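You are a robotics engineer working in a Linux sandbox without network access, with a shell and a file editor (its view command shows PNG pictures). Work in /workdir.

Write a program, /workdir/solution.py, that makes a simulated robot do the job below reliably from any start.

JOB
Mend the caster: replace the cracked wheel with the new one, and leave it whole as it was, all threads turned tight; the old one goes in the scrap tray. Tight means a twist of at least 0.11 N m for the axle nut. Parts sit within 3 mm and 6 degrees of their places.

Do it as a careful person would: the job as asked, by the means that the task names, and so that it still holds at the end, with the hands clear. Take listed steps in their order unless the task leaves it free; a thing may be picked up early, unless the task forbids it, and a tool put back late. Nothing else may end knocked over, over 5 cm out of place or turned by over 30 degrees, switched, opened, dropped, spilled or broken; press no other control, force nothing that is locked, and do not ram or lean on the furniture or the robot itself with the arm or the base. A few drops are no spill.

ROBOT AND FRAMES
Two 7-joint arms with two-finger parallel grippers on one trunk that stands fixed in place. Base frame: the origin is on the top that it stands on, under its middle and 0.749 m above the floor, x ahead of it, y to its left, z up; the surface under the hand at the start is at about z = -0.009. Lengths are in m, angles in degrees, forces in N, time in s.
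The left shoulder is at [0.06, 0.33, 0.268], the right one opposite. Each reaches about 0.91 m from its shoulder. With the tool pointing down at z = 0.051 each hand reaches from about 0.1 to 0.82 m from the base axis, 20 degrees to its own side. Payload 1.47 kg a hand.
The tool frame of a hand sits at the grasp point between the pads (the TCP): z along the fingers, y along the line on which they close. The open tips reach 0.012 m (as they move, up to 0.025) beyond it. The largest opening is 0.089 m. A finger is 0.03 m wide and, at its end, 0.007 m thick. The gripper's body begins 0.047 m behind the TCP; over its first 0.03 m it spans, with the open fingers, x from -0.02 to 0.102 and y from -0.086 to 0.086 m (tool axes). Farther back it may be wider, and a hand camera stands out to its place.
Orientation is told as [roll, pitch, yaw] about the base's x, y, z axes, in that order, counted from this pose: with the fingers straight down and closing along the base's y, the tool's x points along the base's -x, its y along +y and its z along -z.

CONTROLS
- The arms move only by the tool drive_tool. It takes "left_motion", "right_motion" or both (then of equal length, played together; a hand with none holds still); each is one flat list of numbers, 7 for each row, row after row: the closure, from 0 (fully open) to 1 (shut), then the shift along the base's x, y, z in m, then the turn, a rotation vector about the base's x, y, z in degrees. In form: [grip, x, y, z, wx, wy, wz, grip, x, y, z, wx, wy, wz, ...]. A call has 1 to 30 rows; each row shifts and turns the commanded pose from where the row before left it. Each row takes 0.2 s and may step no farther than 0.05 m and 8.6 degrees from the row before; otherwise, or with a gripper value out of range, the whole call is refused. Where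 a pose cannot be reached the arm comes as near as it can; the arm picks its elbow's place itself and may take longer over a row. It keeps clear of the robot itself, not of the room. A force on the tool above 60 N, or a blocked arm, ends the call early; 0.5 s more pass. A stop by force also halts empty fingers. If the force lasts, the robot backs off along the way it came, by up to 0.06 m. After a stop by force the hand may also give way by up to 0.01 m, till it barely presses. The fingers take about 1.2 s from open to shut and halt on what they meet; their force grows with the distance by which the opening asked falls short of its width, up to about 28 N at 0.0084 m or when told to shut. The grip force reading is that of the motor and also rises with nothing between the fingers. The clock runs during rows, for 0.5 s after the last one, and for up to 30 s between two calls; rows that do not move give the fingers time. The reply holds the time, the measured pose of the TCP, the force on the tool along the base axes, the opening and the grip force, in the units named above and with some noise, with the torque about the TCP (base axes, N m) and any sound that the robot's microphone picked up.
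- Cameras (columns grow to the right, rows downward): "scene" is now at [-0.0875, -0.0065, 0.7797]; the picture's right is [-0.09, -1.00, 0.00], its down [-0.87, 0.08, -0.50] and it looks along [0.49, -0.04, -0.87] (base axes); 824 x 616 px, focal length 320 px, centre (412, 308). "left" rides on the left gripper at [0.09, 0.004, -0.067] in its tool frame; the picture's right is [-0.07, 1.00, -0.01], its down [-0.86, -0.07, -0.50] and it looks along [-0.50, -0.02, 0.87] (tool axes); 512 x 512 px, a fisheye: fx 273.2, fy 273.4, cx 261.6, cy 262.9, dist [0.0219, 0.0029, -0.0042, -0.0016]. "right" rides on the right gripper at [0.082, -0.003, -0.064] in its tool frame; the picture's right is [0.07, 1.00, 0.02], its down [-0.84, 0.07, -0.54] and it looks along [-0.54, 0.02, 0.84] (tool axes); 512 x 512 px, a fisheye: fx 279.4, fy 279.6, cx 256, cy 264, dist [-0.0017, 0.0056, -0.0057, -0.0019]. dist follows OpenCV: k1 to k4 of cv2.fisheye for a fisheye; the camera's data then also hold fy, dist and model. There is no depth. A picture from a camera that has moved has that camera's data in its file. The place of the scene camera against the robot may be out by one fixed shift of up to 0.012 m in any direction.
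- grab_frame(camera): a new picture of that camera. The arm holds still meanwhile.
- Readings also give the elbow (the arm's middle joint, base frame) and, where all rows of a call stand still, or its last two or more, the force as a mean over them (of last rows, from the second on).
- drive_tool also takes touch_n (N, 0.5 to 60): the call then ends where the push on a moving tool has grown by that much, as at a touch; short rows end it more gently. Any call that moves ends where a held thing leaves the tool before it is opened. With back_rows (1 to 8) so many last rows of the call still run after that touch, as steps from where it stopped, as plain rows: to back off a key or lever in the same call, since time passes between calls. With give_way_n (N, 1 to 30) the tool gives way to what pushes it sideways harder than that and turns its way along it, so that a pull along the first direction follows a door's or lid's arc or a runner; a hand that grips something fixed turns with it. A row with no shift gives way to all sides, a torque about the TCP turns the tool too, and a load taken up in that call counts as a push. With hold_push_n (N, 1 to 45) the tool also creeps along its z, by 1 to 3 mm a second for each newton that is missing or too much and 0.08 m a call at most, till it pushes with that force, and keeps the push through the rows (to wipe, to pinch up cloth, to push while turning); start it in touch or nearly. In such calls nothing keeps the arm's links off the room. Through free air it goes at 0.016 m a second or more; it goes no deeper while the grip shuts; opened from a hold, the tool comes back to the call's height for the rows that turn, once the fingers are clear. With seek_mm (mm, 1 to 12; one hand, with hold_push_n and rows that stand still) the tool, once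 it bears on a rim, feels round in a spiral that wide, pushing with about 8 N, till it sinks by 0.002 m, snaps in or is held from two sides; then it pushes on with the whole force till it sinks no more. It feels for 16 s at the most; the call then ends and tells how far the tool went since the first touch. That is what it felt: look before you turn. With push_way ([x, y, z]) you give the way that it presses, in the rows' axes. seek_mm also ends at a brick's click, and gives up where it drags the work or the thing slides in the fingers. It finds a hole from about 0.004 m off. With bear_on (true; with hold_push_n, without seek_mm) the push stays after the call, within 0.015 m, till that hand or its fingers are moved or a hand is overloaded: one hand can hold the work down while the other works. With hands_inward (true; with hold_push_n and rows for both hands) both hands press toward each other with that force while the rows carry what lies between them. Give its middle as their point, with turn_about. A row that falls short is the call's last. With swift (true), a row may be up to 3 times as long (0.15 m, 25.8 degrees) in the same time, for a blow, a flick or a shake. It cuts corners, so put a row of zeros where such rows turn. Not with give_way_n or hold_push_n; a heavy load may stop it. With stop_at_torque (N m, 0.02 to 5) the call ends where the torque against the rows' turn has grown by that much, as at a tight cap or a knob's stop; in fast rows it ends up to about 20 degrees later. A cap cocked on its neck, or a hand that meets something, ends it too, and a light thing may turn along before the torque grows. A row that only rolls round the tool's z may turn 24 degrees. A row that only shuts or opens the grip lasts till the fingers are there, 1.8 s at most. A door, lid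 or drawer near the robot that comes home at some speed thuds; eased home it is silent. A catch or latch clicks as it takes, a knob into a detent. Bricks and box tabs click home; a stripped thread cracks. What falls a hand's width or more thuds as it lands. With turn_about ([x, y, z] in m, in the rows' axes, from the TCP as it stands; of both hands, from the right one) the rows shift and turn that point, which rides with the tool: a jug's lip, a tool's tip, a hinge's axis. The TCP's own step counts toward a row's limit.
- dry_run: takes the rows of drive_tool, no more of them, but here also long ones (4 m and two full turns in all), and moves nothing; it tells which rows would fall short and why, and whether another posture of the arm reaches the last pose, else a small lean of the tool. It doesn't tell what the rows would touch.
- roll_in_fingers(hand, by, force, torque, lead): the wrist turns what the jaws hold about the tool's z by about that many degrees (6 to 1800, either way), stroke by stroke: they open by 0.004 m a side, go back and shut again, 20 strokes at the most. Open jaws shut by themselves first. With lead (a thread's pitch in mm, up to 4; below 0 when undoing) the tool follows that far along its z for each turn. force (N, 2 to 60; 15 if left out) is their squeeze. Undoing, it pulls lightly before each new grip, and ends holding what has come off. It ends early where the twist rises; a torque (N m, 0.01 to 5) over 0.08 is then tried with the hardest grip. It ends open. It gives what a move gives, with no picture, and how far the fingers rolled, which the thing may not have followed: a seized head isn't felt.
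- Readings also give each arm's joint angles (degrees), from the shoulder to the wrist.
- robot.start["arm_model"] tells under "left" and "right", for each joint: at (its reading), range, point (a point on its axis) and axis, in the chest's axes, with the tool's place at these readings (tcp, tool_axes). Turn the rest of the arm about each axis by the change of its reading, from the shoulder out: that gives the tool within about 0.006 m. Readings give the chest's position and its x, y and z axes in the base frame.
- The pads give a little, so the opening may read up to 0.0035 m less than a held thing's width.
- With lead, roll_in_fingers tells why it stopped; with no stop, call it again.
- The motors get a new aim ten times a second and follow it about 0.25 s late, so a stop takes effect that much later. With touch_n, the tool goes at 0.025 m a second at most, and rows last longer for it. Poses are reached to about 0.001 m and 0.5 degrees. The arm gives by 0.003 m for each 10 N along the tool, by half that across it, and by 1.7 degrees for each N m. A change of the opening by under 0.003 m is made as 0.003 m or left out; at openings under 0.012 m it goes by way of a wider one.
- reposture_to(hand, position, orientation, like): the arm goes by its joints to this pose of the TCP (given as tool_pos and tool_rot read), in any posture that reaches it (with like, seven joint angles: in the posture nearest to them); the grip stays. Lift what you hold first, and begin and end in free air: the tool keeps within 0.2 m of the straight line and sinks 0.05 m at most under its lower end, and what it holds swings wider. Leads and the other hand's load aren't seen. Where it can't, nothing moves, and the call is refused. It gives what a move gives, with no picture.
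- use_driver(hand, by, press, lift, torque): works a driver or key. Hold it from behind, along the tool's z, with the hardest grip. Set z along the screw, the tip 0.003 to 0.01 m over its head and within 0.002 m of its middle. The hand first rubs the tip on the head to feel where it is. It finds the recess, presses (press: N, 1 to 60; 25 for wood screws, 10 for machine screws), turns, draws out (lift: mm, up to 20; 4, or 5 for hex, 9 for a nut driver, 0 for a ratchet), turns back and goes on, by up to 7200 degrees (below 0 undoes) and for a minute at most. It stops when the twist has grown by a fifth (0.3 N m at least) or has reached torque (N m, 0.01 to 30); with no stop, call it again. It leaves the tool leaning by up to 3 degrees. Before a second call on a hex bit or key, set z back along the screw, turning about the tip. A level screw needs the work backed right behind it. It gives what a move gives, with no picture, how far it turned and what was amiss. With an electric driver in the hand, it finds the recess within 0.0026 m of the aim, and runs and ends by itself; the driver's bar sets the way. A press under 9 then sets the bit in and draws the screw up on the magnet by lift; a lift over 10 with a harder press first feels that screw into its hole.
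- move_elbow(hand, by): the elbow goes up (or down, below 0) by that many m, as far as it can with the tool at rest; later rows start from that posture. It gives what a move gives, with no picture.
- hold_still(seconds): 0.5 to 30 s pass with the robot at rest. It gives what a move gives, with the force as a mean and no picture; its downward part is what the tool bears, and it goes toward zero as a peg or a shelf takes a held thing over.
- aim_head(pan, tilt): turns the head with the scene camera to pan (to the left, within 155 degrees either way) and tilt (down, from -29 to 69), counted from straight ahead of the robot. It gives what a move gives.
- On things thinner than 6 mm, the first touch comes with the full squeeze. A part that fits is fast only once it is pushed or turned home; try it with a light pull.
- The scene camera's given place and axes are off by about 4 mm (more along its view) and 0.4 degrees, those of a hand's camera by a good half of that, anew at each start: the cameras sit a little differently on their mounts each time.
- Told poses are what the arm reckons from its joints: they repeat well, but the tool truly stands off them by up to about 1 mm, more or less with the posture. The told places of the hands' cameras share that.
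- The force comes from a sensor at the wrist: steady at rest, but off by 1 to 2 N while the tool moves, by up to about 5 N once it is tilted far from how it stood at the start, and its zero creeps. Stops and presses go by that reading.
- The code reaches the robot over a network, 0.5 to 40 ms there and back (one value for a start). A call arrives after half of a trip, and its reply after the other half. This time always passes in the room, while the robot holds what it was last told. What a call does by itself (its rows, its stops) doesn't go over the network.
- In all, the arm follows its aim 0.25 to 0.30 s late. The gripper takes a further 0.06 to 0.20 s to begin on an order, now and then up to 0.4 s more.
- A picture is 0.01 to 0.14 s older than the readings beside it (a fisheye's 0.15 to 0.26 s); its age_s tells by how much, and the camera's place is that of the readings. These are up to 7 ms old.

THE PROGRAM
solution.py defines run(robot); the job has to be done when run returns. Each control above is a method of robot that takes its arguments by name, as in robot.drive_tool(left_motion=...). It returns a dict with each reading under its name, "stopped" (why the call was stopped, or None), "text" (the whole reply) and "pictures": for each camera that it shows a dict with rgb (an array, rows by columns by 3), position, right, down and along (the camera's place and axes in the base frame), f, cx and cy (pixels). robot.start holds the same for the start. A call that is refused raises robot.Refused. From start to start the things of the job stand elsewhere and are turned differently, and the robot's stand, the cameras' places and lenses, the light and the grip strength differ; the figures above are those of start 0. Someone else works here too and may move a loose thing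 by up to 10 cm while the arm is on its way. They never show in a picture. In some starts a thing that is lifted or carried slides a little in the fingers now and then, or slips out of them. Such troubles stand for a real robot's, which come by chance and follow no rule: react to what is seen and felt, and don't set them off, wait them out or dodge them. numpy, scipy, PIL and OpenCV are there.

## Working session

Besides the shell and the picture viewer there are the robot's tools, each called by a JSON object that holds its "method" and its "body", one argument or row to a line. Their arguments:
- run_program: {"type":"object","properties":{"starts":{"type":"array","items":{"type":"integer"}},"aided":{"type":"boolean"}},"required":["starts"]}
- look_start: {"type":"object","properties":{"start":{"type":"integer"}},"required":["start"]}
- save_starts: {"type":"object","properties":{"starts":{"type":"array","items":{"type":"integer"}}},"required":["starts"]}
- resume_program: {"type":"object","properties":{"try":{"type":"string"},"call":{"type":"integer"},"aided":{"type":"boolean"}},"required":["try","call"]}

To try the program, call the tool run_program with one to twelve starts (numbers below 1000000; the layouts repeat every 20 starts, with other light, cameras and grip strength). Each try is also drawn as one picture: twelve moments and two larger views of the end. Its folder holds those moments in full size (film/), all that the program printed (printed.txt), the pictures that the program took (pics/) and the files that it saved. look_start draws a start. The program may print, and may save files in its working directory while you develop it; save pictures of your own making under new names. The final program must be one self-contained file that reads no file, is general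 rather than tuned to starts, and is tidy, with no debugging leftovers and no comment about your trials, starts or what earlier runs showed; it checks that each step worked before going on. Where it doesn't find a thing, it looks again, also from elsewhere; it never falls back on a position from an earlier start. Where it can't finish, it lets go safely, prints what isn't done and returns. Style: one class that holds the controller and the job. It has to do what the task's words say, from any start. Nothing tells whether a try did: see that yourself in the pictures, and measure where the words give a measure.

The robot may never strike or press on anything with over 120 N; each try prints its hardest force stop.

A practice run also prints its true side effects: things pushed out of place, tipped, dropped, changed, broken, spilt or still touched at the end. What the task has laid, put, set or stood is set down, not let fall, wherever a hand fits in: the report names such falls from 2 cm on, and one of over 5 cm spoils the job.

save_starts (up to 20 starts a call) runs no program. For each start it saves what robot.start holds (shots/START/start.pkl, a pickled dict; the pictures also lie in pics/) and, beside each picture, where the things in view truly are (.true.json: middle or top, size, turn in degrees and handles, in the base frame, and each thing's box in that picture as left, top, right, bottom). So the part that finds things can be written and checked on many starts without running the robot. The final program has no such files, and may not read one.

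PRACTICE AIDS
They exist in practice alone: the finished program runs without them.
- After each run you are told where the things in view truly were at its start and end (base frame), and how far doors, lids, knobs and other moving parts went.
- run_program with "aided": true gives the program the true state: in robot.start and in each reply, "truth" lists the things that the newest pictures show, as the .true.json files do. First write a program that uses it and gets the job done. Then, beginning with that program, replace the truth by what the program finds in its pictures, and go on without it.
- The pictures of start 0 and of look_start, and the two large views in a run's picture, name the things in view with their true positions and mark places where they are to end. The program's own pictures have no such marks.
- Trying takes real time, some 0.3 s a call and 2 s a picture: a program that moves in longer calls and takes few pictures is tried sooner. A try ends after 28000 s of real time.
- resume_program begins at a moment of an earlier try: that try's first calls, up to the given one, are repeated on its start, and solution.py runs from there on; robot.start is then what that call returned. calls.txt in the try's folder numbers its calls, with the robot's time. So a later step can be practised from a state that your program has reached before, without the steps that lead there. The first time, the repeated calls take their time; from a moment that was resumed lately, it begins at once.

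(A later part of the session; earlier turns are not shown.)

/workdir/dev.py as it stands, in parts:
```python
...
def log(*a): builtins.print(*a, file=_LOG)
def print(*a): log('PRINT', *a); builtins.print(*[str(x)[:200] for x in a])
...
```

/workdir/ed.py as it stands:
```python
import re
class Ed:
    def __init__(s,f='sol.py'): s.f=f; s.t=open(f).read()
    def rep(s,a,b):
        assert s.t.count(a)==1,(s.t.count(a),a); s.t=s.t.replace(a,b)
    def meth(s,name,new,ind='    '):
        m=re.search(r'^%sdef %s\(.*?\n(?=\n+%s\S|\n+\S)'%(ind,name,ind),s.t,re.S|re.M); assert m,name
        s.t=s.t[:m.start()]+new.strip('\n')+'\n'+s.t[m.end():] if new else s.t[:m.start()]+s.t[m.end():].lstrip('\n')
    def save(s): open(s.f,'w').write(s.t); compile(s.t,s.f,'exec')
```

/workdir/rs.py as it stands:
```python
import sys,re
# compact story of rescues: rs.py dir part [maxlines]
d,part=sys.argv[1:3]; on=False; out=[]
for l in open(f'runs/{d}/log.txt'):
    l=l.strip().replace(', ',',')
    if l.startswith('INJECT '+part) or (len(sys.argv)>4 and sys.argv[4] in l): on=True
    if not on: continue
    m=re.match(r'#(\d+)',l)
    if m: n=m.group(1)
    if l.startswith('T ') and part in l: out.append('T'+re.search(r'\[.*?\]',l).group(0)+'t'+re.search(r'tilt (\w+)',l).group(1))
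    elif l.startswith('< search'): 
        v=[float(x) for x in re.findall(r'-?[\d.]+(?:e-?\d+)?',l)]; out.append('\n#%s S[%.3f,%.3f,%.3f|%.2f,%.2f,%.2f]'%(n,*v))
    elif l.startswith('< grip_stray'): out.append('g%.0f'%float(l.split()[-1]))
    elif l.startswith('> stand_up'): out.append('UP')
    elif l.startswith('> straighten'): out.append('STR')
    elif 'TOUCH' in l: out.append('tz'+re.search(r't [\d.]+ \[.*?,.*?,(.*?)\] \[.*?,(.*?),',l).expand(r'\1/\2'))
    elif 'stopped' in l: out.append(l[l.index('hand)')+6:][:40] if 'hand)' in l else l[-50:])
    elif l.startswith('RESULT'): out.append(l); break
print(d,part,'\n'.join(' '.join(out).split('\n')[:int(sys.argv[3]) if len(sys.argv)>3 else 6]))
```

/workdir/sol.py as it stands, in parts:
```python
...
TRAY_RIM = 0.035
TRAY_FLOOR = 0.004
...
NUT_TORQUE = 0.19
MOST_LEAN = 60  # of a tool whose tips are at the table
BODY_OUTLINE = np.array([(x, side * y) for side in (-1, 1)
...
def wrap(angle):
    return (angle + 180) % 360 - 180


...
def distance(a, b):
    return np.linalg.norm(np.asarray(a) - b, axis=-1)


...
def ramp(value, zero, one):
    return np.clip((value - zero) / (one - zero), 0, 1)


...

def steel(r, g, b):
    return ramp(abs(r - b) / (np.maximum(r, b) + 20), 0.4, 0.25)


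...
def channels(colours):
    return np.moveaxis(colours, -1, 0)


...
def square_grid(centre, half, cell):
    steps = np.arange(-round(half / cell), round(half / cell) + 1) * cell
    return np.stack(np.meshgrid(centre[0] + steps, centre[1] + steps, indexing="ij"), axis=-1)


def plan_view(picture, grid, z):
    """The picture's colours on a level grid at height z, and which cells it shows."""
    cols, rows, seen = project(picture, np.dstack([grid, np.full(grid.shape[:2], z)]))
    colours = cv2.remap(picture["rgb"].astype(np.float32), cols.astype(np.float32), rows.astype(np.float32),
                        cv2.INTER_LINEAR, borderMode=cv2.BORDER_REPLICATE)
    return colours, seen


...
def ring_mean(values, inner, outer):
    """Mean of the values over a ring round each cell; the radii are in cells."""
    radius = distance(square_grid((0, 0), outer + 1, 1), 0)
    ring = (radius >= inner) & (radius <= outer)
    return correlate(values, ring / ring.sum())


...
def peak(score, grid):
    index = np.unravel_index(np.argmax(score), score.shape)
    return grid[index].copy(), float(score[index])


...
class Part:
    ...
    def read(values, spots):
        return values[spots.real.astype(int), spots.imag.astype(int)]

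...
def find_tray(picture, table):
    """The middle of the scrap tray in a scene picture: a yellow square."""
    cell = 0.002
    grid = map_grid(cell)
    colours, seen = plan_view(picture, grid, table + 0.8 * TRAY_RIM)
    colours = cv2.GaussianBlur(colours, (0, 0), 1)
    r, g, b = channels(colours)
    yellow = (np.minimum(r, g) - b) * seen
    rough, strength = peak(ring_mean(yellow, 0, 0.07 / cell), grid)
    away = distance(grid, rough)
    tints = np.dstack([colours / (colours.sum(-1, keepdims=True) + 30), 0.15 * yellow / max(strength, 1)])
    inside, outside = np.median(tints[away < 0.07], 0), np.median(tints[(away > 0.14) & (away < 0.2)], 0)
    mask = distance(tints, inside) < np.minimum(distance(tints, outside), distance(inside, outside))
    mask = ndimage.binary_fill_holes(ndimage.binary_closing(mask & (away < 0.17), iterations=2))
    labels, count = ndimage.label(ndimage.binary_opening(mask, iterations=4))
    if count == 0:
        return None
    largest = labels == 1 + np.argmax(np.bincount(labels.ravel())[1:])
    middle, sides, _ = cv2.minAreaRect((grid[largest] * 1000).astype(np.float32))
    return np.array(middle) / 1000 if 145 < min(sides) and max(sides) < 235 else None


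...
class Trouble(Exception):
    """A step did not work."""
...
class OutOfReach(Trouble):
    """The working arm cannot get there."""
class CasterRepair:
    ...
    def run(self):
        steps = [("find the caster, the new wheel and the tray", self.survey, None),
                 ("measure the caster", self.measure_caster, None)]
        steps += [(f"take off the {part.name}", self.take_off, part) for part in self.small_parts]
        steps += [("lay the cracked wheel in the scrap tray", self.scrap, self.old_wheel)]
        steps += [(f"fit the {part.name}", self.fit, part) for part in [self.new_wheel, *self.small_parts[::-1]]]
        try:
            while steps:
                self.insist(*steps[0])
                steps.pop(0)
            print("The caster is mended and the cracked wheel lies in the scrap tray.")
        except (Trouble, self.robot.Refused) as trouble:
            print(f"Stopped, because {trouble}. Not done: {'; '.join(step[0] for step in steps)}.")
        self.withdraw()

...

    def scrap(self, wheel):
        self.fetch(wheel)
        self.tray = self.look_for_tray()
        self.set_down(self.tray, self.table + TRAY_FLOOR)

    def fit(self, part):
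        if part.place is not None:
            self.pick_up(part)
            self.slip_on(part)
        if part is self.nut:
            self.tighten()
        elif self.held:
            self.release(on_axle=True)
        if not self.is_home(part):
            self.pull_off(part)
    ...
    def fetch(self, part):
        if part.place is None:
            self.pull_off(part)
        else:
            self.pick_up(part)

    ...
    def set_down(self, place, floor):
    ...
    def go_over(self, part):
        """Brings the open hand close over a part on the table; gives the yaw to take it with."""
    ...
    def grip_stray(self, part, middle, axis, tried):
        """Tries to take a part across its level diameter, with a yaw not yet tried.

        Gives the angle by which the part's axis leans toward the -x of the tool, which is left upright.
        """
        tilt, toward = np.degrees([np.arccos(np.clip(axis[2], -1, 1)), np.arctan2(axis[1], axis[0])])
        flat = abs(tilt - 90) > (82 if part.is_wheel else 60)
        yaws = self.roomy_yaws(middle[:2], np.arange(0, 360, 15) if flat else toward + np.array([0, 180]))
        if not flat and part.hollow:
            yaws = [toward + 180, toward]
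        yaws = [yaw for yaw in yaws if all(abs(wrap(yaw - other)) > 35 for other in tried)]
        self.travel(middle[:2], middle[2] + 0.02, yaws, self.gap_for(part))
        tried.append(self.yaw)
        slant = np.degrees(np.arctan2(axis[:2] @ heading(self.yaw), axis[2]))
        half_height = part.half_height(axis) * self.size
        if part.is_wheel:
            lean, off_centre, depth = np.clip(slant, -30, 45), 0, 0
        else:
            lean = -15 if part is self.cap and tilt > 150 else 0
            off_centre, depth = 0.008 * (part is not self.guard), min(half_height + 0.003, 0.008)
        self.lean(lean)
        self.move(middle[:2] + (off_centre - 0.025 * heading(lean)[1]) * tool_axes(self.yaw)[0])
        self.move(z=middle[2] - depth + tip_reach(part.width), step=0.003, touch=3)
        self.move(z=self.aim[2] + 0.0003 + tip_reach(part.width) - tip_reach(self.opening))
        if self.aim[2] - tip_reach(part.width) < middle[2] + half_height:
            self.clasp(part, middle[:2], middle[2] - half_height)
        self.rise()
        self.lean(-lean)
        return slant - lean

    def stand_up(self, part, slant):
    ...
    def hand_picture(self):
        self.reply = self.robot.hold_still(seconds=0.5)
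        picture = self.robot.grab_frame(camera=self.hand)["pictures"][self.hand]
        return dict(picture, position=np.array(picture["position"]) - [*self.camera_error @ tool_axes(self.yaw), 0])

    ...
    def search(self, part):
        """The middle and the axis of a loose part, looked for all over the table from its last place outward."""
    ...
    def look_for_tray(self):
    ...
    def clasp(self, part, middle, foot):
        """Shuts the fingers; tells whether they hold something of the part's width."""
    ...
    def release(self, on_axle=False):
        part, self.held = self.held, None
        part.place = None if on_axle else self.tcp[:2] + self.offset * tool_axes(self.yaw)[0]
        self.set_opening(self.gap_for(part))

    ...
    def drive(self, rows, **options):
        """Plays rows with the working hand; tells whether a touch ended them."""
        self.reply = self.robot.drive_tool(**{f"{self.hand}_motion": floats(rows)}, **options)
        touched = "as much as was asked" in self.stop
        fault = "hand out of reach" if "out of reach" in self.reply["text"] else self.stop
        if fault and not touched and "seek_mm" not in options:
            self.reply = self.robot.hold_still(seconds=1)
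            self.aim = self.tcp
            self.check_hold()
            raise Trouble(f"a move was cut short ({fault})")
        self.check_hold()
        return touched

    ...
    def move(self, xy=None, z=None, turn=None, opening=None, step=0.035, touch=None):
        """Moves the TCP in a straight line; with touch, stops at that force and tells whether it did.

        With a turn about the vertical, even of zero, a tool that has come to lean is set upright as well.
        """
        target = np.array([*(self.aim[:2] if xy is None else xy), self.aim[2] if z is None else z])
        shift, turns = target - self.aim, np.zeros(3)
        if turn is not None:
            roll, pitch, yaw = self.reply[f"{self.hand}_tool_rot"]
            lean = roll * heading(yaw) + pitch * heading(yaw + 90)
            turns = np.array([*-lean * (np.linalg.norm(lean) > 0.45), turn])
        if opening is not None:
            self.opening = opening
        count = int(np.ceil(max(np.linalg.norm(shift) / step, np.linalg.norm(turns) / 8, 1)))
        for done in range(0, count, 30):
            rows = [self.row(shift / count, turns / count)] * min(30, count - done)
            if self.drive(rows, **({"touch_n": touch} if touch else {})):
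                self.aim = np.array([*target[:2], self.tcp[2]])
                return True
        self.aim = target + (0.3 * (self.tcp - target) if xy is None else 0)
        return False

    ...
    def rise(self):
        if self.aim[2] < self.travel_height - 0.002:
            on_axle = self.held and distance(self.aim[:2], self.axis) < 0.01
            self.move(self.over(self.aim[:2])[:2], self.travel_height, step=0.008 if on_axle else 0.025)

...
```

```bash
cd /workdir && for s in 116 118; do grep -n -E "T thick|fit the washer|STATE|> fit .washer" runs/030_start$s/log.txt | cut -c1-120; awk '/fit the washer: a move/{p=1} p&&/grip_stray|pick_up/{q=1} q' runs/030_start$s/log.txt | sed 's/ M \[[^]]*\]//' | head -16 | cut -c1-160; done
```

```text
11:      T thick washer [0.215, -0.021, 0.087] yaw -91.0 tilt 0 [0.085, 0.089]
308:      T thick washer [0.216, -0.021, 0.146] yaw -92.0 tilt 0 [0.145, 0.148]
320:      T thick washer [0.351, 0.348, -0.001] yaw -92.0 tilt 0 [-0.002, 0.001]
1344:> fit (washer)
1362:PRINT Trying again to fit the washer: a move was cut short (stopped in row 1 (left hand): the held thing left the t
1370:      T thick washer [0.361, 0.351, -0.001] yaw -99.0 tilt 0 [-0.002, 0.001]
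1385:> fit (washer)
1429:      T thick washer [0.216, -0.021, 0.087] yaw 102.0 tilt 0 [0.085, 0.089]
1600:STATE table -0.0017 size 0.9597 axis [0.2155, -0.021] scene [0.0023, 0.003] cam ([0.0031, 0.0001],[0.0009, -0.0],[0
> pick_up (washer)
    #1076 drive  t 1646.9 [0.3608, 0.3515, 0.17] [-0.2, 0.0, -85.6] F [-0.1, -0.1, -0.5] g 0.0411  
> close_look (washer)
    #1077 drive  t 1648.1 [0.3603, 0.3514, 0.0707] [-0.4, 0.2, -85.6] F [-0.1, -0.2, -0.4] g 0.0411  
    #1078 hold_  t 1649.1 [0.3604, 0.3514, 0.0709] [-0.2, 0.2, -85.6] F [-0.2, -0.1, -0.3] g 0.0411  
    #1079 pic 153 left
> match (pic,washer,[0.3602, 0.3513],0.0300,0.0004)
< match ([0.3606, 0.3513],0.9303)
< close_look ([0.3606, 0.3513],-85.6000)
    #1080 drive  t 1649.9 [0.3605, 0.3519, 0.0392] [-0.3, 0.1, -85.6] F [-0.2, -0.2, -0.7] g 0.0411  
> grip (washer,[0.3602, 0.3512],-0.0017)
    #1081 drive  t 1650.7 [0.3603, 0.3515, 0.0381] [-0.2, 0.2, -85.6] F [-0.2, -0.1, -0.5] g 0.0408  
    #1082 drive {'touch_n': 3} t 1652.3 [0.3605, 0.3514, 0.0232] [-0.3, 0.1, -85.6] F [-0.2, -0.3, -0.5] g 0.0408  
    #1083 drive  t 1653.6 [0.3605, 0.3514, 0.0232] [-0.3, 0.1, -85.6] F [-0.3, -0.2, -0.3] g 0.0257  
< grip True
    #1084 drive  t 1655.4 [0.3602, 0.352, 0.17] [-0.3, 0.1, -85.5] F [-0.4, 0.0, -0.6] g 0.0257  
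11:      T thick washer [0.264, -0.105, 0.085] yaw -94.0 tilt 0 [0.083, 0.087]
265:      T thick washer [0.266, -0.105, 0.144] yaw -101.0 tilt 0 [0.142, 0.146]
277:      T thick washer [0.479, 0.043, -0.004] yaw -101.0 tilt 0 [-0.006, -0.002]
945:> fit (washer)
963:PRINT Trying again to fit the washer: a move was cut short (stopped in row 1 (left hand): the held thing left the to
971:      T thick washer [0.471, 0.038, -0.004] yaw -101.0 tilt 0 [-0.006, -0.002]
986:> fit (washer)
1027:      T thick washer [0.264, -0.105, 0.085] yaw 144.0 tilt 0 [0.083, 0.087]
1195:STATE table -0.0050 size 0.9685 axis [0.2646, -0.1047] scene [0.0053, 0.0067] cam ([0.0031, 0.0002],[0.0022, 0.0002
> pick_up (washer)
    #695 drive  t 1138.6 [0.4715, 0.0381, 0.1665] [-0.5, 0.2, -125.2] F [0.2, -0.5, -0.3] g 0.0412  
> close_look (washer)
    #696 drive  t 1139.8 [0.4708, 0.0381, 0.0677] [-0.4, 0.3, -125.2] F [-0.2, -0.7, 0.2] g 0.0412  
    #697 hold_  t 1140.8 [0.4705, 0.0385, 0.0677] [-0.3, 0.3, -125.2] F [0.1, -0.3, -0.1] g 0.0412  
    #698 pic 86 left
> match (pic,washer,[0.471, 0.0384],0.0300,0.0004)
< match ([0.4718, 0.0384],0.9642)
< close_look ([0.4718, 0.0384],-125.2000)
    #699 drive  t 1141.6 [0.4708, 0.0387, 0.0366] [-0.3, 0.3, -125.2] F [0.3, -0.1, -0.4] g 0.0412  
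> grip (washer,[0.4711, 0.0385],-0.0050)
    #700 drive  t 1142.4 [0.4708, 0.0386, 0.0341] [-0.3, 0.3, -125.2] F [0.0, -0.2, -0.2] g 0.0412  
    #701 drive {'touch_n': 3} t 1144.0 [0.4706, 0.0388, 0.0201] [-0.4, 0.3, -125.2] F [-0.1, -0.2, -0.1] g 0.0412  
    #702 drive  t 1145.3 [0.4707, 0.0388, 0.0202] [-0.4, 0.3, -125.2] F [-0.1, -0.3, 0.0] g 0.026  
< grip True
    #703 drive  t 1147.1 [0.47, 0.0388, 0.1675] [-0.4, 0.2, -125.2] F [-0.1, -0.5, -0.7] g 0.026  
```

```bash
cd /workdir && grep -B5 -m2 "PRINT.*hand out of reach" runs/030_start125/log.txt | sed 's/ M \[[^]]*\]//' | cut -c1-420; awk '/^> fit \(guard/{p=1} p' runs/030_start116/log.txt > /tmp/l.txt; mkdir -p runs/tmp; cp /tmp/l.txt runs/tmp/log.txt; python3 rs.py tmp guard 30 | cut -c1-150; grep -n -E "T cracked|< grip_stray" /tmp/l.txt | cut -c1-80 | tr '\n' ';'
```

```text
    #608 hold_  t 989.1 [0.1485, 0.1501, 0.1648] [0.0, 0.0, -154.6] F [-1.1, 0.8, 0.2] g 0.0888  
    #609 pic 99 left
> find_pose (guard,(pic,pic),[-0.058, 0.356],0.1400)
    #611 drive  t 993.3 [0.2254, -0.0175, 0.1648] [0.0, -0.1, 137.5] F [-1.2, 0.8, 0.2] g 0.0888  ["left hand out of reach, approached as far as the arm can: row 9 (row 9: the arm would meet the robot's body; short by 0.007 m and 2.0 degrees)"]
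    #612 hold_  t 994.8 [0.2253, -0.0173, 0.1649] [0.0, 0.0, 137.6] F [-1.2, 0.9, 0.1] g 0.0888  
PRINT Trying again to fit the guard: a move was cut short (hand out of reach).
--
    #661 hold_  t 1041.8 [0.1216, -0.0439, 0.166] [-0.1, 0.3, 9.7] F [-1.1, 0.9, 0.0] g 0.0888  
    #662 pic 109 left
> find_pose (guard,(pic,pic),[0.086, -0.128],0.1400)
    #664 drive  t 1046.0 [0.1943, -0.109, 0.1653] [-0.1, -0.1, 72.6] F [-1.1, 0.8, 0.0] g 0.0888  ["left hand out of reach, approached as far as the arm can: row 9 (row 9: the arm would meet the robot's body; short by 0.012 m and 8.0 degrees)"]
    #665 hold_  t 1047.5 [0.1942, -0.1088, 0.1653] [-0.1, -0.1, 72.5] F [-1.2, 0.9, 0.2] g 0.0888  
PRINT Trying again to fit the guard: a move was cut short (hand out of reach).
tmp guard T[0.296,0.119,0.007]t180 
#436 S[0.296,0.119,0.012|-0.07,-0.31,-0.95] tz0.0526/-0.4 g-174 
#459 S[0.296,0.118,0.010|-0.10,-0.23,-0.97] tz0.0527/0.0 g-171 
#482 S[0.297,0.117,0.010|0.12,-0.20,-0.97] tz0.0521/0.1 g-176 
#505 S[0.297,0.118,0.014|-0.01,-0.39,-0.92] tz0.0523/0.1 g168 
#528 S[0.298,0.119,0.013|0.10,-0.35,-0.93] tz0.0525/-0.3 g-159 
#551 S[0.298,0.118,0.012|0.08,-0.33,-0.94] tz0.0523/-0.2 g165 
#574 S[0.297,0.119,0.009|0.06,-0.19,-0.98] tz0.0525/-0.1 g169 
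#597 S[0.297,0.119,0.014|0.06,-0.40,-0.91] tz0.0528/-0.1 g-161 
#620 S[0.297,0.118,0.011|0.00,-0.30,-0.95] tz0.0524/-0.3 g-172 
#643 S[0.298,0.118,0.012|0.07,-0.31,-0.95] tz0.0526/-0.2 g-168 
#666 S[0.298,0.118,0.012|0.07,-0.32,-0.95] tz0.0524/-0.2 g-167 
#689 S[0.297,0.119,0.009|-0.03,-0.20,-0.98] tz0.0529/0.0 g-175 
#712 S[0.297,0.117,0.012|-0.05,-0.31,-0.95] tz0.0528/0.0 g172 
#735 S[0.298,0.118,0.012|-0.06,-0.31,-0.95] tz0.0528/0.2 g174 
#760 S[0.299,0.118,0.012|0.06,-0.33,-0.94] tz0.0528/-0.1 g-161 
#783 S[0.298,0.118,0.011|-0.07,-0.28,-0.96] tz0.0524/0.1 g164 
#806 S[0.297,0.118,0.011|-0.23,-0.20,-0.95] tz0.0525/-0.1 g172 T[0.305,0.143,0.007]t180 
#829 S[0.305,0.143,0.014|-0.09,-0.39,-0.91] tz0.0525/-0.1 g159 
#852 S[0.304,0.142,0.011|-0.06,-0.27,-0.96] tz0.0528/0.0 g-171 
#875 S[0.305,0.142,0.013|-0.06,-0.35,-0.93] tz0.0525/0.1 g159 
#898 S[0.305,0.141,0.008|0.01,-0.16,-0.99] tz0.0526/0.1 g174 
#921 S[0.306,0.141,0.012|0.06,-0.31,-0.95] tz0.0528/-0.2 g-164 
#944 S[0.306,0.141,0.012|-0.04,-0.31,-0.95] tz0.0528/0.1 g162 
#967 S[0.306,0.141,0.013|-0.13,-0.35,-0.93] g172 T[0.398,-0.207,0.427]t3 tz0.0278/0.2 T[0.519,-0.003,0.003]t0 tz0.0907/0.1 tz0.101/0.1 T[0.215,-0.021,
#1074 S[0.360,0.351,0.001|-0.02,0.00,1.00] tz0.112/0.0 tz0.1142/0.0 tz0.1365/0.1  it sank and bears again,or is held from tz0.1255/0.6 tz0.1251/0.2 
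#1161 S[0.263,-0.002,0.072|0.05,0.12,0.99] g-5 UP tz0.0231/0.0 
#1193 S[0.382,0.048,0.006|0.02,-0.02,1.00] tz0.1309/-0.2 tz0.1424/-0.2 tz0.1412/-0.2
54:< grip_stray -173.9800;80:< grip_stray -170.5924;106:< grip_stray -176.2289;132:< grip_stray 168.3097;158:< grip_stray -158.8183;184:< grip_stray 165.4044;210:< grip_stray 168.5505;236:< grip_stray -160.9170;262:< grip_stray -171.7225;288:< grip_stray -168.1268;317:< grip_stray -166.7115;343:< grip_stray -175.4478;369:< grip_stray 172.2424;396:< grip_stray 173.6946;423:< grip_stray -160.6019;449:< grip_stray 163.7513;475:< grip_stray 171.7677;481:      T cracked wheel [0.15, 0.155, 0.045] yaw -16.0 tilt 39 [-0.003, 0.093];505:< grip_stray 159.4160;531:< grip_stray -171.0767;557:< grip_stray 159.4018;586:< grip_stray 173.9112;612:< grip_stray -164.4017;638:< grip_stray 161.7843;665:< grip_stray 171.7148;937:< grip_stray -4.8958;
```

```bash
cd /workdir && sed -n 466,486p /tmp/l.txt | sed 's/ M \[[^]]*\]//' | cut -c1-200; grep -h -E "T (cracked|scrap tray)" runs/030_start116/log.txt
```

```text
< find_pose ([0.2971, 0.118, 0.0115],[-0.2268, -0.2044, -0.9522])
< search ([0.2971, 0.118, 0.0115],[-0.2268, -0.2044, -0.9522])
> grip_stray (guard,[0.2971, 0.118, 0.0115],[-0.2268, -0.2044, -0.9522],(149.7000,15.0000,-165.1000,-29.9000,104.7000,-120.1000))
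    #808 drive  t 1265.3 [0.296, 0.1186, 0.1698] [-0.1, -0.1, -74.8] F [-0.5, -0.4, -0.1] g 0.0677  
    #809 drive  t 1266.1 [0.2957, 0.1187, 0.1699] [0.0, -0.2, -75.0] F [-0.5, -0.3, 0.1] g 0.0677  
    #810 drive {'touch_n': 3} t 1272.6 [0.2962, 0.1184, 0.0801] [-0.1, -0.1, -75.0] F [-0.5, -0.3, -0.1] g 0.0677  
    #811 drive {'touch_n': 3} t 1275.4 [0.296, 0.1177, 0.0525] [0.0, -0.1, -75.0] F [-0.4, -0.2, 1.0] g 0.0677 stopped in row 11 (left hand): TOUCH 
    #812 drive  t 1276.2 [0.2959, 0.1184, 0.0556] [0.0, -0.2, -75.0] F [-0.5, -0.1, -0.1] g 0.0677  
    #813 drive  t 1278.6 [0.2958, 0.1186, 0.1698] [0.0, -0.2, -75.0] F [-0.1, -0.3, 0.1] g 0.0677  
< grip_stray 171.7677
> search (guard)
    #815 drive  t 1280.8 [0.2974, 0.1161, 0.1696] [0.0, -0.1, -131.6] F [-0.3, -0.3, -0.4] g 0.0884  
    #816 hold_  t 1281.8 [0.2973, 0.1161, 0.1693] [0.0, -0.1, -131.7] F [-0.5, -0.2, -0.3] g 0.0884  
    #817 pic 117 left
      T thread guard [0.305, 0.143, 0.007] yaw 159.0 tilt 180 [0.002, 0.013]
      T cracked wheel [0.15, 0.155, 0.045] yaw -16.0 tilt 39 [-0.003, 0.093]
      T scrap [0.261, 0.192, 0.002] yaw -106.0 tilt None None
      T scrap tray [0.261, 0.192, 0.015] yaw -106.0 tilt 0 [-0.002, 0.033]
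    #819 drive  t 1283.1 [0.2309, 0.176, 0.1692] [0.1, -0.1, -131.7] F [0.0, -0.2, -0.3] g 0.0884  
    #820 hold_  t 1284.1 [0.2309, 0.1759, 0.1692] [0.0, -0.1, -131.7] F [-0.1, -0.3, -0.2] g 0.0884  
    #821 pic 118 left
      T cracked wheel [0.215, -0.021, 0.05] yaw -91.0 tilt 0 [0.035, 0.065]
      T scrap tray [0.25, 0.187, 0.015] yaw -101.0 tilt 0 [-0.002, 0.033]
      T cracked wheel [0.216, -0.021, 0.141] yaw -91.0 tilt 0 [0.126, 0.156]
      T cracked wheel [0.42, 0.33, 0.141] yaw -166.0 tilt 0 [0.126, 0.156]
      T cracked wheel [0.248, 0.189, 0.016] yaw -166.0 tilt 0 [0.002, 0.031]
      T cracked wheel [0.15, 0.155, 0.045] yaw -16.0 tilt 39 [-0.003, 0.093]
      T scrap tray [0.261, 0.192, 0.015] yaw -106.0 tilt 0 [-0.002, 0.033]
```

```bash
cd /workdir && cat > /tmp/e.py <<'EOF'
from ed import *
e=Ed()
e.rep("count = int(np.ceil(max(np.linalg.norm(shift) / step, np.linalg.norm(turns) / 8, 1)))",
      "count = int(np.ceil(max(distance(shift, 0) / step, abs(shift[2]) / SAFE_STEP, distance(turns, 0) / 8, 1)))")
e.rep('''MOST_LEAN = 60 ''','''SAFE_STEP = 0.01  # up or down in one row, short enough for a stop by force to come in time
MOST_LEAN = 60 ''')
e.rep('''            self.clasp(part, middle[:2], middle[2] - half_height)
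        self.rise()
''','''            self.clasp(part, middle[:2], middle[2] - half_height)
        if self.held and self.move(z=self.aim[2] + 0.015, step=0.002, touch=10):
            self.release()
        self.rise()
''')
e.rep("if all(abs(wrap(yaw - other)) > 35 for other in tried)]","if all(abs(wrap((yaw - other) * (1 + flat))) > 40 for other in tried)]")
e.rep('''        fault = "hand out of reach" if "out of reach" in self.reply["text"] else self.stop
        if fault and not touched and "seek_mm" not in options:
''','''        if "out of reach" in self.reply["text"]:
            fault = OutOfReach(f"the {self.hand} arm fell short")
        else:
            fault = self.stop and Trouble(f"a move was cut short ({self.stop})")
        if fault and not touched and "seek_mm" not in options:
''')
e.rep('''            raise Trouble(f"a move was cut short ({fault})")
''','''            raise fault
''')
e.meth('scrap','''    def scrap(self, wheel):
        """Lays the wheel in the tray, unless it was left there, and looks whether it lies there."""
        if wheel.place is None or distance(wheel.place, self.tray) > 0.02:
            self.fetch(wheel)
            self.tray = self.look_for_tray()
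            self.set_down(self.tray, self.table + TRAY_FLOOR)
        self.go_over(wheel)
        grid = square_grid(wheel.place, 0.08, 0.002)
        colours, _ = plan_view(self.hand_picture(), grid, self.table + TRAY_RIM)
        share = yellow(*channels(colours))[abs(distance(grid, wheel.place) - 0.07) < 0.004].mean()
        log('YELLOW', share)
        if share < 0.5:
            raise Trouble(f"the tray is not seen round the {wheel.name}")
''')
e.rep('''def steel(r, g, b):''','''def yellow(r, g, b):
    return ramp((np.minimum(r, g) - b) / (r + 20), 0.25, 0.35)


def steel(r, g, b):''')
e.rep('''    yellow = (np.minimum(r, g) - b) * seen
    rough, strength = peak(ring_mean(yellow, 0, 0.07 / cell), grid)''','''    yellowness = (np.minimum(r, g) - b) * seen
    rough, strength = peak(ring_mean(yellowness, 0, 0.07 / cell), grid)''')
e.rep("0.15 * yellow / max","0.15 * yellowness / max")
e.rep('''        try:
            while steps:''','''        steps += [("see that the cracked wheel still lies in the tray", self.scrap, self.old_wheel)]
        try:
            while steps:''')
e.save()
EOF
PYTHONPATH=. python3 /tmp/e.py; cat > slips.py <<'EOF'
import glob,re,sys
for f in sorted(glob.glob('runs/0*/log.txt')):
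    L=open(f).read().split('\n')
    for i,l in enumerate(L):
        if 'held thing left' in l and l.strip().startswith('#') and not any('INJECT' in x for x in L[max(i-4,0):i]):
            nxt=[x for x in L[i:i+6] if 'slipped' in x]
            if not nxt: continue
            prev=[x for x in L[:i] if re.search(r' t [\d.]+ \[',x)][-1]
            p=lambda x: re.search(r' t [\d.]+ (\[.*?\])',x).group(1)
            nm=re.search(r'the ([a-z ]+) slipped',nxt[0]).group(1).split('the ')[-1]
            T=[x.strip() for x in L[i:i+40] if x.strip().startswith('T ') and nm in x][:1]
            print(f[5:-8],nm,p(prev),'->',p(l),re.search(r'row \d+',l).group(0),T and T[0][T[0].index('['):][:44])
EOF
python3 slips.py
```

```text
012_start4 cracked wheel [0.2871, -0.129, 0.0988] -> [0.2861, -0.129, 0.1304] row 5 [0.286, -0.129, 0.142] yaw -96.0 tilt 0 [0.1
016_start26 new wheel [0.3172, -0.2395, 0.0463] -> [0.3158, -0.239, 0.1266] row 4 [0.299, -0.032, 0.145] yaw 96.0 tilt 0 [0.12
016_start39 new wheel [0.2737, 0.1487, 0.0393] -> [0.2731, 0.1488, 0.1363] row 5 [0.292, -0.023, 0.138] yaw 95.0 tilt 0 [0.12
017_start35 new wheel [0.2133, -0.3502, 0.0404] -> [0.2124, -0.3498, 0.1533] row 6 [0.216, -0.354, 0.009] yaw -154.0 tilt 0 [-0
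017_start49 spacer [0.2222, -0.0548, 0.1715] -> [0.4092, 0.3007, 0.1711] row 17 [0.444, 0.339, 0.007] yaw -95.0 tilt 90 [-0.
017_start50 bearing [0.2787, -0.0264, 0.0859] -> [0.2782, -0.0263, 0.0974] row 6 [0.278, -0.026, 0.138] yaw -94.0 tilt 0 [0.1
017_start50 washer [0.2783, -0.0272, 0.1633] -> [0.2789, -0.0268, 0.1478] row 4 []
024_start101 bearing [0.5305, 0.185, 0.173] -> [0.5299, 0.1848, 0.085] row 3 [0.531, 0.178, 0.007] yaw -88.0 tilt 0 [-0.0
024_start104 bearing [0.4257, 0.2404, 0.0823] -> [0.4263, 0.2404, 0.0552] row 6 [0.426, 0.241, 0.007] yaw -98.0 tilt 0 [-0.0
024_start105 washer [0.2558, -0.1282, 0.1654] -> [0.3686, 0.0294, 0.1653] row 9 [0.343, -0.005, -0.005] yaw -142.0 tilt 0 [-
024_start107 washer [0.435, 0.282, 0.1632] -> [0.3055, -0.0872, 0.1632] row 16 [0.294, -0.009, -0.007] yaw -136.0 tilt 0 [-
027_start60 guard [0.3675, 0.3834, 0.1633] -> [0.3456, 0.2926, 0.1633] row 5 [0.356, 0.339, -0.004] yaw -63.0 tilt 180 [-
029_start110 cap [0.2668, -0.1975, 0.0186] -> [0.2671, -0.1964, 0.1636] row 6 []
030_start118 new wheel [0.2348, -0.3016, 0.1669] -> [0.2568, -0.1533, 0.1677] row 10 [0.249, -0.211, 0.013] yaw -106.0 tilt 4 [-0
030_start118 bearing [0.491, 0.2289, 0.0276] -> [0.4908, 0.2292, 0.1198] row 5 [0.487, 0.225, 0.002] yaw -100.0 tilt 0 [-0.
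```

```bash
cd /workdir && cat > mkd.sh <<'EOF'
cat sol.py dev.py | sed "s/if self.held and 'truth' in self.robot.start:/if False:/" > solution.py && python3 -c "import solution"
EOF
bash mkd.sh
```

```text
(no output)
```

{"method": "run_program", "body": {
  "starts": [130,131,132,133,134,135,136,137,138,139],
  "aided": true
}}

```text
start 130: the program ran to its end; ended at 1460 s after 945 calls; force stops 0; side effects: none; picture: runs/031_start130/film.png
truly, at the start (base frame, m): new wheel middle [0.163, -0.093, 0.005], turned 121.0 degrees; thread guard middle [0.278, -0.026, 0.066], turned -93.0 degrees; thick washer middle [0.278, -0.026, 0.082], turned -93.0 degrees; axle nut middle [0.278, -0.026, 0.09], turned -93.0 degrees; axle cap middle [0.278, -0.026, 0.104], turned -93.0 degrees; cracked wheel middle [0.278, -0.026, 0.044], turned -93.0 degrees; scrap top [0.315, 0.183, -0.005], turned -101.0 degrees; caster leaflet middle [0.468, -0.296, 0.119], turned -101.0 degrees; scrap tray middle [0.315, 0.183, 0.009], turned -101.0 degrees; duct tape middle [0.612, 0.119, 0.014], turned -124.0 degrees; rubber mallet middle [0.611, 0.403, 0.019], turned -85.0 degrees
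truly, at the end (base frame, m): new wheel middle [0.163, -0.093, 0.005], turned 121.0 degrees; thread guard middle [0.278, -0.026, 0.066], turned -93.0 degrees; axle spacer middle [0.278, -0.026, 0.076], turned -93.0 degrees; thick washer middle [0.402, 0.082, -0.008], turned 36.0 degrees; axle nut middle [0.454, 0.052, -0.004], turned 62.0 degrees; axle cap middle [0.267, -0.197, -0.002], turned -93.0 degrees; cracked wheel middle [0.278, -0.026, 0.044], turned -93.0 degrees; scrap top [0.315, 0.183, -0.005], turned -101.0 degrees; scrap tray middle [0.315, 0.183, 0.009], turned -101.0 degrees
Trying again to take off the washer: the washer slipped out of the fingers.
Trying again to take off the washer: the washer slipped out of the fingers.
Trying again to take off the washer: the washer could not be stood up again.
Trying again to take off the washer: the washer could not be stood up again.
Trying again to take off the washer: the washer could not be stood up again.
Stopped, because the washer slipped out of the fingers. Not done: take off the washer; take off the spacer; take off the guard; take off the bearing; lay the cracked wheel in the scrap tray; fit the n
t 1460.2

start 131: the program ran to its end; ended at 2859 s after 1973 calls; force stops 0; side effects: none; picture: runs/031_start131/film.png
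truly, at the start (base frame, m): new wheel middle [0.291, -0.126, 0.013], turned -83.0 degrees; thread guard middle [0.245, 0.031, 0.072], turned -85.0 degrees; axle spacer middle [0.245, 0.031, 0.082], turned -85.0 degrees; thick washer middle [0.245, 0.031, 0.088], turned -85.0 degrees; axle nut middle [0.245, 0.031, 0.096], turned -85.0 degrees; axle cap middle [0.245, 0.031, 0.111], turned -85.0 degrees; cracked wheel middle [0.245, 0.031, 0.051], turned -85.0 degrees; scrap top [0.244, 0.234, 0.002], turned -86.0 degrees; caster leaflet middle [0.483, -0.181, 0.124], turned -87.0 degrees; rubber mallet middle [0.545, 0.559, 0.027], turned -81.0 degrees; scrap tray middle [0.244, 0.234, 0.016], turned -86.0 degrees; duct tape middle [0.543, 0.203, 0.024], turned -29.0 degrees
truly, at the end (base frame, m): wheel bearing middle [0.245, 0.031, 0.035], turned -85.0 degrees; new wheel middle [0.291, -0.126, 0.013], turned -83.0 degrees; wheel bearing middle [0.342, 0.476, 0.006], turned -86.0 degrees; thread guard middle [0.441, 0.453, 0.004], turned -84.0 degrees; axle spacer middle [0.367, 0.4, 0.002], turned -86.0 degrees; thick washer middle [0.407, 0.332, 0.0], turned -101.0 degrees; axle nut middle [0.259, -0.238, 0.003], turned 128.0 degrees; axle cap middle [0.166, -0.121, 0.006], turned -83.0 degrees; cracked wheel middle [0.4, 0.574, 0.013], turned -96.0 degrees; scrap top [0.244, 0.234, 0.002], turned -86.0 degrees
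Trying again to lay the cracked wheel in the scrap tray: it found no way there; nothing moved.
Trying again to lay the cracked wheel in the scrap tray: the cracked wheel could not be stood up again.
Trying again to lay the cracked wheel in the scrap tray: the cracked wheel could not be stood up again.
Trying again to lay the cracked wheel in the scrap tray: the cracked wheel could not be stood up again.
Trying again to lay the cracked wheel in the scrap tray: the cracked wheel could not be stood up again.
Stopped, because the cracked wheel could not be stood up again. Not done: lay the cracked wheel in the scrap tray; fit the new wheel; fit the bearing; fit the guard; fit the spacer; fit the washer; fi
t 2859.0

start 132: the program ran to its end; ended at 894 s after 387 calls; force stops 0; side effects: none; picture: runs/031_start132/film.png
truly, at the start (base frame, m): 
truly, at the end (base frame, m): new wheel middle [0.286, -0.032, 0.048], turned -16.0 degrees; thread guard middle [0.286, -0.032, 0.071], turned 10.0 degrees; axle spacer middle [0.286, -0.032, 0.081], turned -85.0 degrees; thick washer middle [0.286, -0.032, 0.087], turned -96.0 degrees; axle cap middle [0.286, -0.032, 0.11], turned -46.0 degrees; cracked wheel middle [0.297, 0.195, 0.013], turned -85.0 degrees; scrap top [0.298, 0.19, -0.003], turned -84.0 degrees; scrap tray middle [0.298, 0.19, 0.01], turned -84.0 degrees
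Trying again to fit the guard: the fingers missed the guard.
The caster is mended and the cracked wheel lies in the scrap tray.
t 893.8

start 133: the program ran to its end; ended at 1126 s after 518 calls; force stops 0; side effects: none; picture: runs/031_start133/film.png
truly, at the start (base frame, m): new wheel middle [0.25, -0.356, 0.008], turned -143.0 degrees; thread guard middle [0.232, -0.17, 0.07], turned -90.0 degrees; thick washer middle [0.232, -0.17, 0.087], turned -90.0 degrees; axle nut middle [0.232, -0.17, 0.095], turned -90.0 degrees; axle cap middle [0.232, -0.17, 0.111], turned -90.0 degrees; cracked wheel middle [0.232, -0.17, 0.048], turned -90.0 degrees; scrap top [0.25, 0.06, -0.004], turned -93.0 degrees; caster leaflet middle [0.482, -0.402, 0.127], turned -88.0 degrees; duct tape middle [0.557, -0.019, 0.016], turned -40.0 degrees; scrap tray middle [0.25, 0.06, 0.01], turned -93.0 degrees; rubber mallet middle [0.541, 0.261, 0.02], turned -109.0 degrees
truly, at the end (base frame, m): new wheel middle [0.232, -0.17, 0.048], turned -35.0 degrees; thread guard middle [0.233, -0.17, 0.07], turned -91.0 degrees; thick washer middle [0.232, -0.17, 0.087], turned -91.0 degrees; axle cap middle [0.232, -0.17, 0.111], turned -13.0 degrees; cracked wheel middle [0.249, 0.063, 0.012], turned -90.0 degrees; scrap top [0.25, 0.06, -0.004], turned -93.0 degrees; scrap tray middle [0.25, 0.06, 0.01], turned -93.0 degrees
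Trying again to fit the new wheel: the new wheel would not go onto the axle.
Trying again to fit the bearing: the bearing slipped out of the fingers.
The caster is mended and the cracked wheel lies in the scrap tray.
t 1125.8

start 134: the program ran to its end; ended at 823 s after 458 calls; force stops 0; side effects: none; picture: runs/031_start134/film.png
truly, at the start (base frame, m): new wheel middle [0.28, -0.157, 0.006], turned 173.0 degrees; thread guard middle [0.302, -0.02, 0.07], turned -87.0 degrees; thick washer middle [0.302, -0.02, 0.087], turned -87.0 degrees; axle nut middle [0.302, -0.02, 0.095], turned -87.0 degrees; axle cap middle [0.302, -0.02, 0.11], turned -87.0 degrees; cracked wheel middle [0.302, -0.02, 0.047], turned -87.0 degrees; scrap top [0.318, 0.207, -0.005], turned -86.0 degrees; caster leaflet middle [0.579, -0.172, 0.131], turned -94.0 degrees; scrap tray middle [0.318, 0.207, 0.009], turned -86.0 degrees; duct tape middle [0.601, 0.199, 0.013], turned -42.0 degrees; washer rest middle [0.352, -0.36, -0.001], turned -70.0 degrees
truly, at the end (base frame, m): wheel bearing middle [0.302, -0.019, 0.03], turned -87.0 degrees; new wheel middle [0.28, -0.157, 0.006], turned 173.0 degrees; wheel bearing middle [0.462, 0.355, -0.001], turned -89.0 degrees; thread guard middle [0.338, 0.385, -0.003], turned -87.0 degrees; axle spacer middle [0.487, 0.288, -0.005], turned -88.0 degrees; thick washer middle [0.167, 0.072, -0.007], turned -119.0 degrees; axle nut middle [0.49, 0.221, -0.004], turned -116.0 degrees; axle cap middle [0.154, -0.104, -0.001], turned -86.0 degrees; cracked wheel middle [0.437, 0.468, 0.006], turned -86.0 degrees; scrap top [0.318, 0.207, -0.005], turned -86.0 degrees; scrap tray middle [0.318, 0.207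, 0.009], turned -86.0 degrees
Trying again to lay the cracked wheel in the scrap tray: the cracked wheel does not stand where it was.
Trying again to lay the cracked wheel in the scrap tray: the cracked wheel does not stand where it was.
Trying again to lay the cracked wheel in the scrap tray: the cracked wheel does not stand where it was.
Trying again to lay the cracked wheel in the scrap tray: the cracked wheel does not stand where it was.
Trying again to lay the cracked wheel in the scrap tray: the cracked wheel does not stand where it was.
Stopped, because the cracked wheel does not stand where it was. Not done: lay the cracked wheel in the scrap tray; fit the new wheel; fit the bearing; fit the guard; fit the spacer; fit the washer; fi
t 823.1

start 135: the program ran to its end; ended at 900 s after 394 calls; force stops 0; side effects: none; picture: runs/031_start135/film.png
truly, at the start (base frame, m): new wheel middle [0.214, -0.35, 0.009], turned -155.0 degrees; thread guard middle [0.242, -0.185, 0.07], turned -90.0 degrees; axle spacer middle [0.242, -0.185, 0.08], turned -90.0 degrees; thick washer middle [0.242, -0.185, 0.087], turned -90.0 degrees; axle nut middle [0.242, -0.185, 0.095], turned -90.0 degrees; axle cap middle [0.242, -0.185, 0.11], turned -90.0 degrees; cracked wheel middle [0.242, -0.185, 0.048], turned -90.0 degrees; scrap top [0.262, 0.028, -0.003], turned -94.0 degrees; caster leaflet middle [0.511, -0.369, 0.131], turned -81.0 degrees; duct tape middle [0.566, 0.038, 0.017], turned -122.0 degrees; scrap tray middle [0.262, 0.028, 0.011], turned -94.0 degrees; rubber mallet middle [0.528, 0.318, 0.021], turned -85.0 degrees; washer rest middle [0.272, -0.567, 0.001], turned -55.0 degrees
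truly, at the end (base frame, m): new wheel middle [0.242, -0.184, 0.048], turned 130.0 degrees; thread guard middle [0.242, -0.185, 0.07], turned -180.0 degrees; thick washer middle [0.242, -0.185, 0.087], turned -90.0 degrees; axle cap middle [0.242, -0.185, 0.11], turned 56.0 degrees; cracked wheel middle [0.262, 0.028, 0.013], turned -90.0 degrees; scrap top [0.262, 0.028, -0.003], turned -94.0 degrees; scrap tray middle [0.262, 0.028, 0.011], turned -94.0 degrees
Trying again to fit the bearing: the fingers missed the bearing.
The caster is mended and the cracked wheel lies in the scrap tray.
t 900.3

start 136: the program ran to its end; ended at 894 s after 519 calls; force stops 0; side effects: none; picture: runs/031_start136/film.png
truly, at the start (base frame, m): new wheel middle [0.188, -0.17, 0.012], turned 32.0 degrees; thread guard middle [0.215, -0.021, 0.072], turned -91.0 degrees; axle spacer middle [0.215, -0.021, 0.081], turned -91.0 degrees; thick washer middle [0.215, -0.021, 0.087], turned -91.0 degrees; axle nut middle [0.215, -0.021, 0.095], turned -91.0 degrees; axle cap middle [0.215, -0.021, 0.109], turned -91.0 degrees; cracked wheel middle [0.215, -0.021, 0.05], turned -91.0 degrees; scrap top [0.25, 0.187, 0.002], turned -101.0 degrees; duct tape middle [0.513, 0.171, 0.023], turned -38.0 degrees; rubber mallet middle [0.521, 0.466, 0.026], turned -113.0 degrees; scrap tray middle [0.25, 0.187, 0.015], turned -101.0 degrees; caster leaflet middle [0.446, -0.349, 0.13], turned -83.0 degrees
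truly, at the end (base frame, m): wheel bearing middle [0.215, -0.021, 0.035], turned -91.0 degrees; new wheel middle [0.188, -0.17, 0.012], turned 32.0 degrees; wheel bearing middle [0.406, 0.324, 0.005], turned -110.0 degrees; thread guard middle [0.366, 0.416, 0.003], turned -91.0 degrees; axle spacer middle [0.342, 0.344, 0.002], turned -92.0 degrees; thick washer middle [0.489, 0.0, -0.001], turned -77.0 degrees; axle nut middle [0.43, -0.004, 0.003], turned -75.0 degrees; axle cap middle [0.398, 0.052, 0.005], turned -88.0 degrees; cracked wheel middle [0.455, 0.509, 0.012], turned -94.0 degrees; scrap top [0.251, 0.186, 0.002], turned -101.0 degrees; scrap tray middle [0.251, 0.186, 0.015], turned -101.0 degrees
Trying again to take off the bearing: the bearing slipped out of the fingers.
Trying again to take off the bearing: the place for the bearing is not free.
Trying again to lay the cracked wheel in the scrap tray: the cracked wheel does not stand where it was.
Trying again to lay the cracked wheel in the scrap tray: the cracked wheel does not stand where it was.
Trying again to lay the cracked wheel in the scrap tray: the cracked wheel does not stand where it was.
Trying again to lay the cracked wheel in the scrap tray: the cracked wheel does not stand where it was.
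Trying again to lay the cracked wheel in the scrap tray: the cracked wheel slipped out of the fingers.
Stopped, because the cracked wheel does not stand where it was. Not done: lay the cracked wheel in the scrap tray; fit the new wheel; fit the bearing; fit the guard; fit the spacer; fit the washer; fi
t 894.2

start 137: the program ran to its end; ended at 861 s after 354 calls; force stops 0; side effects: none; picture: runs/031_start137/film.png
truly, at the start (base frame, m): new wheel middle [0.236, -0.355, 0.007], turned 5.0 degrees; thread guard middle [0.224, -0.191, 0.069], turned -96.0 degrees; thick washer middle [0.224, -0.191, 0.085], turned -96.0 degrees; axle nut middle [0.224, -0.191, 0.093], turned -96.0 degrees; axle cap middle [0.224, -0.191, 0.108], turned -96.0 degrees; cracked wheel middle [0.224, -0.191, 0.047], turned -96.0 degrees; scrap top [0.272, 0.032, -0.004], turned -89.0 degrees; scrap tray middle [0.272, 0.032, 0.009], turned -89.0 degrees; caster leaflet middle [0.49, -0.481, 0.129], turned -97.0 degrees; duct tape middle [0.597, -0.024, 0.016], turned -76.0 degrees; rubber mallet middle [0.6, 0.204, 0.019], turned -86.0 degrees; washer rest middle [0.128, -0.486, -0.001], turned -91.0 degrees
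truly, at the end (base frame, m): new wheel middle [0.224, -0.191, 0.047], turned -86.0 degrees; thread guard middle [0.225, -0.191, 0.069], turned -98.0 degrees; thick washer middle [0.224, -0.191, 0.085], turned -96.0 degrees; axle cap middle [0.224, -0.191, 0.108], turned -45.0 degrees; cracked wheel middle [0.273, 0.034, 0.011], turned -96.0 degrees; scrap top [0.273, 0.031, -0.004], turned -89.0 degrees; scrap tray middle [0.273, 0.031, 0.009], turned -89.0 degrees
The caster is mended and the cracked wheel lies in the scrap tray.
t 861.3

start 138: the program ran to its end; ended at 1065 s after 427 calls; force stops 0; side effects: none; picture: runs/031_start138/film.png
truly, at the start (base frame, m): new wheel middle [0.236, -0.302, 0.009], turned -49.0 degrees; thread guard middle [0.264, -0.105, 0.069], turned -94.0 degrees; thick washer middle [0.264, -0.105, 0.085], turned -94.0 degrees; axle nut middle [0.264, -0.105, 0.093], turned -94.0 degrees; axle cap middle [0.264, -0.105, 0.107], turned -94.0 degrees; cracked wheel middle [0.264, -0.105, 0.048], turned -94.0 degrees; scrap top [0.304, 0.126, -0.002], turned -94.0 degrees; caster leaflet middle [0.494, -0.38, 0.122], turned -108.0 degrees; duct tape middle [0.63, 0.099, 0.02], turned -66.0 degrees; washer rest middle [0.238, -0.487, 0.002], turned -88.0 degrees; rubber mallet middle [0.606, 0.336, 0.021], turned -86.0 degrees; scrap tray middle [0.304, 0.126, 0.011], turned -94.0 degrees
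truly, at the end (base frame, m): new wheel middle [0.264, -0.105, 0.048], turned 58.0 degrees; thread guard middle [0.264, -0.105, 0.069], turned -94.0 degrees; axle spacer middle [0.264, -0.105, 0.079], turned -98.0 degrees; thick washer middle [0.264, -0.105, 0.085], turned -95.0 degrees; axle cap middle [0.264, -0.105, 0.107], turned -69.0 degrees; cracked wheel middle [0.308, 0.129, 0.013], turned -95.0 degrees; scrap top [0.304, 0.126, -0.002], turned -94.0 degrees; scrap tray middle [0.304, 0.126, 0.011], turned -94.0 degrees
Trying again to fit the new wheel: the new wheel would not go onto the axle.
The caster is mended and the cracked wheel lies in the scrap tray.
t 1065.5

start 139: the program ran to its end; ended at 1568 s after 815 calls; force stops 0; side effects: none; picture: runs/031_start139/film.png
truly, at the start (base frame, m): new wheel middle [0.326, 0.212, 0.008], turned -8.0 degrees; thread guard middle [0.292, -0.021, 0.069], turned -92.0 degrees; thick washer middle [0.292, -0.021, 0.085], turned -92.0 degrees; axle nut middle [0.292, -0.021, 0.093], turned -92.0 degrees; axle cap middle [0.292, -0.021, 0.107], turned -92.0 degrees; cracked wheel middle [0.292, -0.021, 0.047], turned -92.0 degrees; scrap top [0.341, -0.183, -0.003], turned -78.0 degrees; caster leaflet middle [0.577, -0.206, 0.128], turned -86.0 degrees; scrap tray middle [0.341, -0.183, 0.01], turned -78.0 degrees; washer rest middle [0.246, -0.377, 0.001], turned -106.0 degrees; duct tape middle [0.575, 0.165, 0.018], turned -86.0 degrees
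truly, at the end (base frame, m): new wheel middle [0.292, -0.021, 0.047], turned 103.0 degrees; thread guard middle [0.292, -0.021, 0.069], turned -93.0 degrees; axle spacer middle [0.291, -0.021, 0.079], turned -93.0 degrees; thick washer middle [0.292, -0.021, 0.085], turned -92.0 degrees; axle nut middle [0.292, -0.021, 0.093], turned -6.0 degrees; axle cap middle [0.292, -0.021, 0.107], turned -88.0 degrees; cracked wheel middle [0.347, -0.184, 0.012], turned -33.0 degrees; scrap top [0.344, -0.183, -0.003], turned -78.0 degrees
Trying again to lay the cracked wheel in the scrap tray: the cracked wheel does not stand where it was.
Trying again to see that the cracked wheel still lies in the tray: the cracked wheel does not stand where it was.
Trying again to see that the cracked wheel still lies in the tray: the cracked wheel does not stand where it was.
Trying again to see that the cracked wheel still lies in the tray: the cracked wheel does not stand where it was.
Trying again to see that the cracked wheel still lies in the tray: the cracked wheel does not stand where it was.
Trying again to see that the cracked wheel still lies in the tray: the cracked wheel does not stand where it was.
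Stopped, because the cracked wheel does not stand where it was. Not done: see that the cracked wheel still lies in the tray.
t 1567.7
```

```bash
cd /workdir && for f in runs/031*/log.txt; do echo $f $(grep -E -A1 "YELLOW|> match .pic,cracked" $f | grep -E "YELLOW|< match" | sed -E 's/.*\],//; s/YELLOW (....).*/Y\1/' | tr '\n' ' '); done
```

```text
runs/031_start130/log.txt
runs/031_start131/log.txt
runs/031_start132/log.txt 0.6351) YELLOW 1.0 0.6288) YELLOW 1.0
runs/031_start133/log.txt 0.4981) YELLOW 1.0 0.4824) YELLOW 1.0
runs/031_start134/log.txt 0.3774) 0.3891) 0.3680) 0.3785) 0.3857) 0.3913)
runs/031_start135/log.txt 0.4441) YELLOW 1.0 0.4365) YELLOW 1.0
runs/031_start136/log.txt 0.3089) 0.1845) 0.1707) 0.1809) 0.1693)
runs/031_start137/log.txt 0.4809) YELLOW 1.0 0.4680) YELLOW 1.0
runs/031_start138/log.txt 0.4304) YELLOW 1.0 0.4208) YELLOW 1.0
runs/031_start139/log.txt 0.3823) 0.4324) 0.4033) YELLOW 1.0 0.3593) 0.4575) 0.3758) 0.4520) 0.3783) 0.4655) 0.3797) 0.4526) 0.3759) 0.4711) 0.3852)
```

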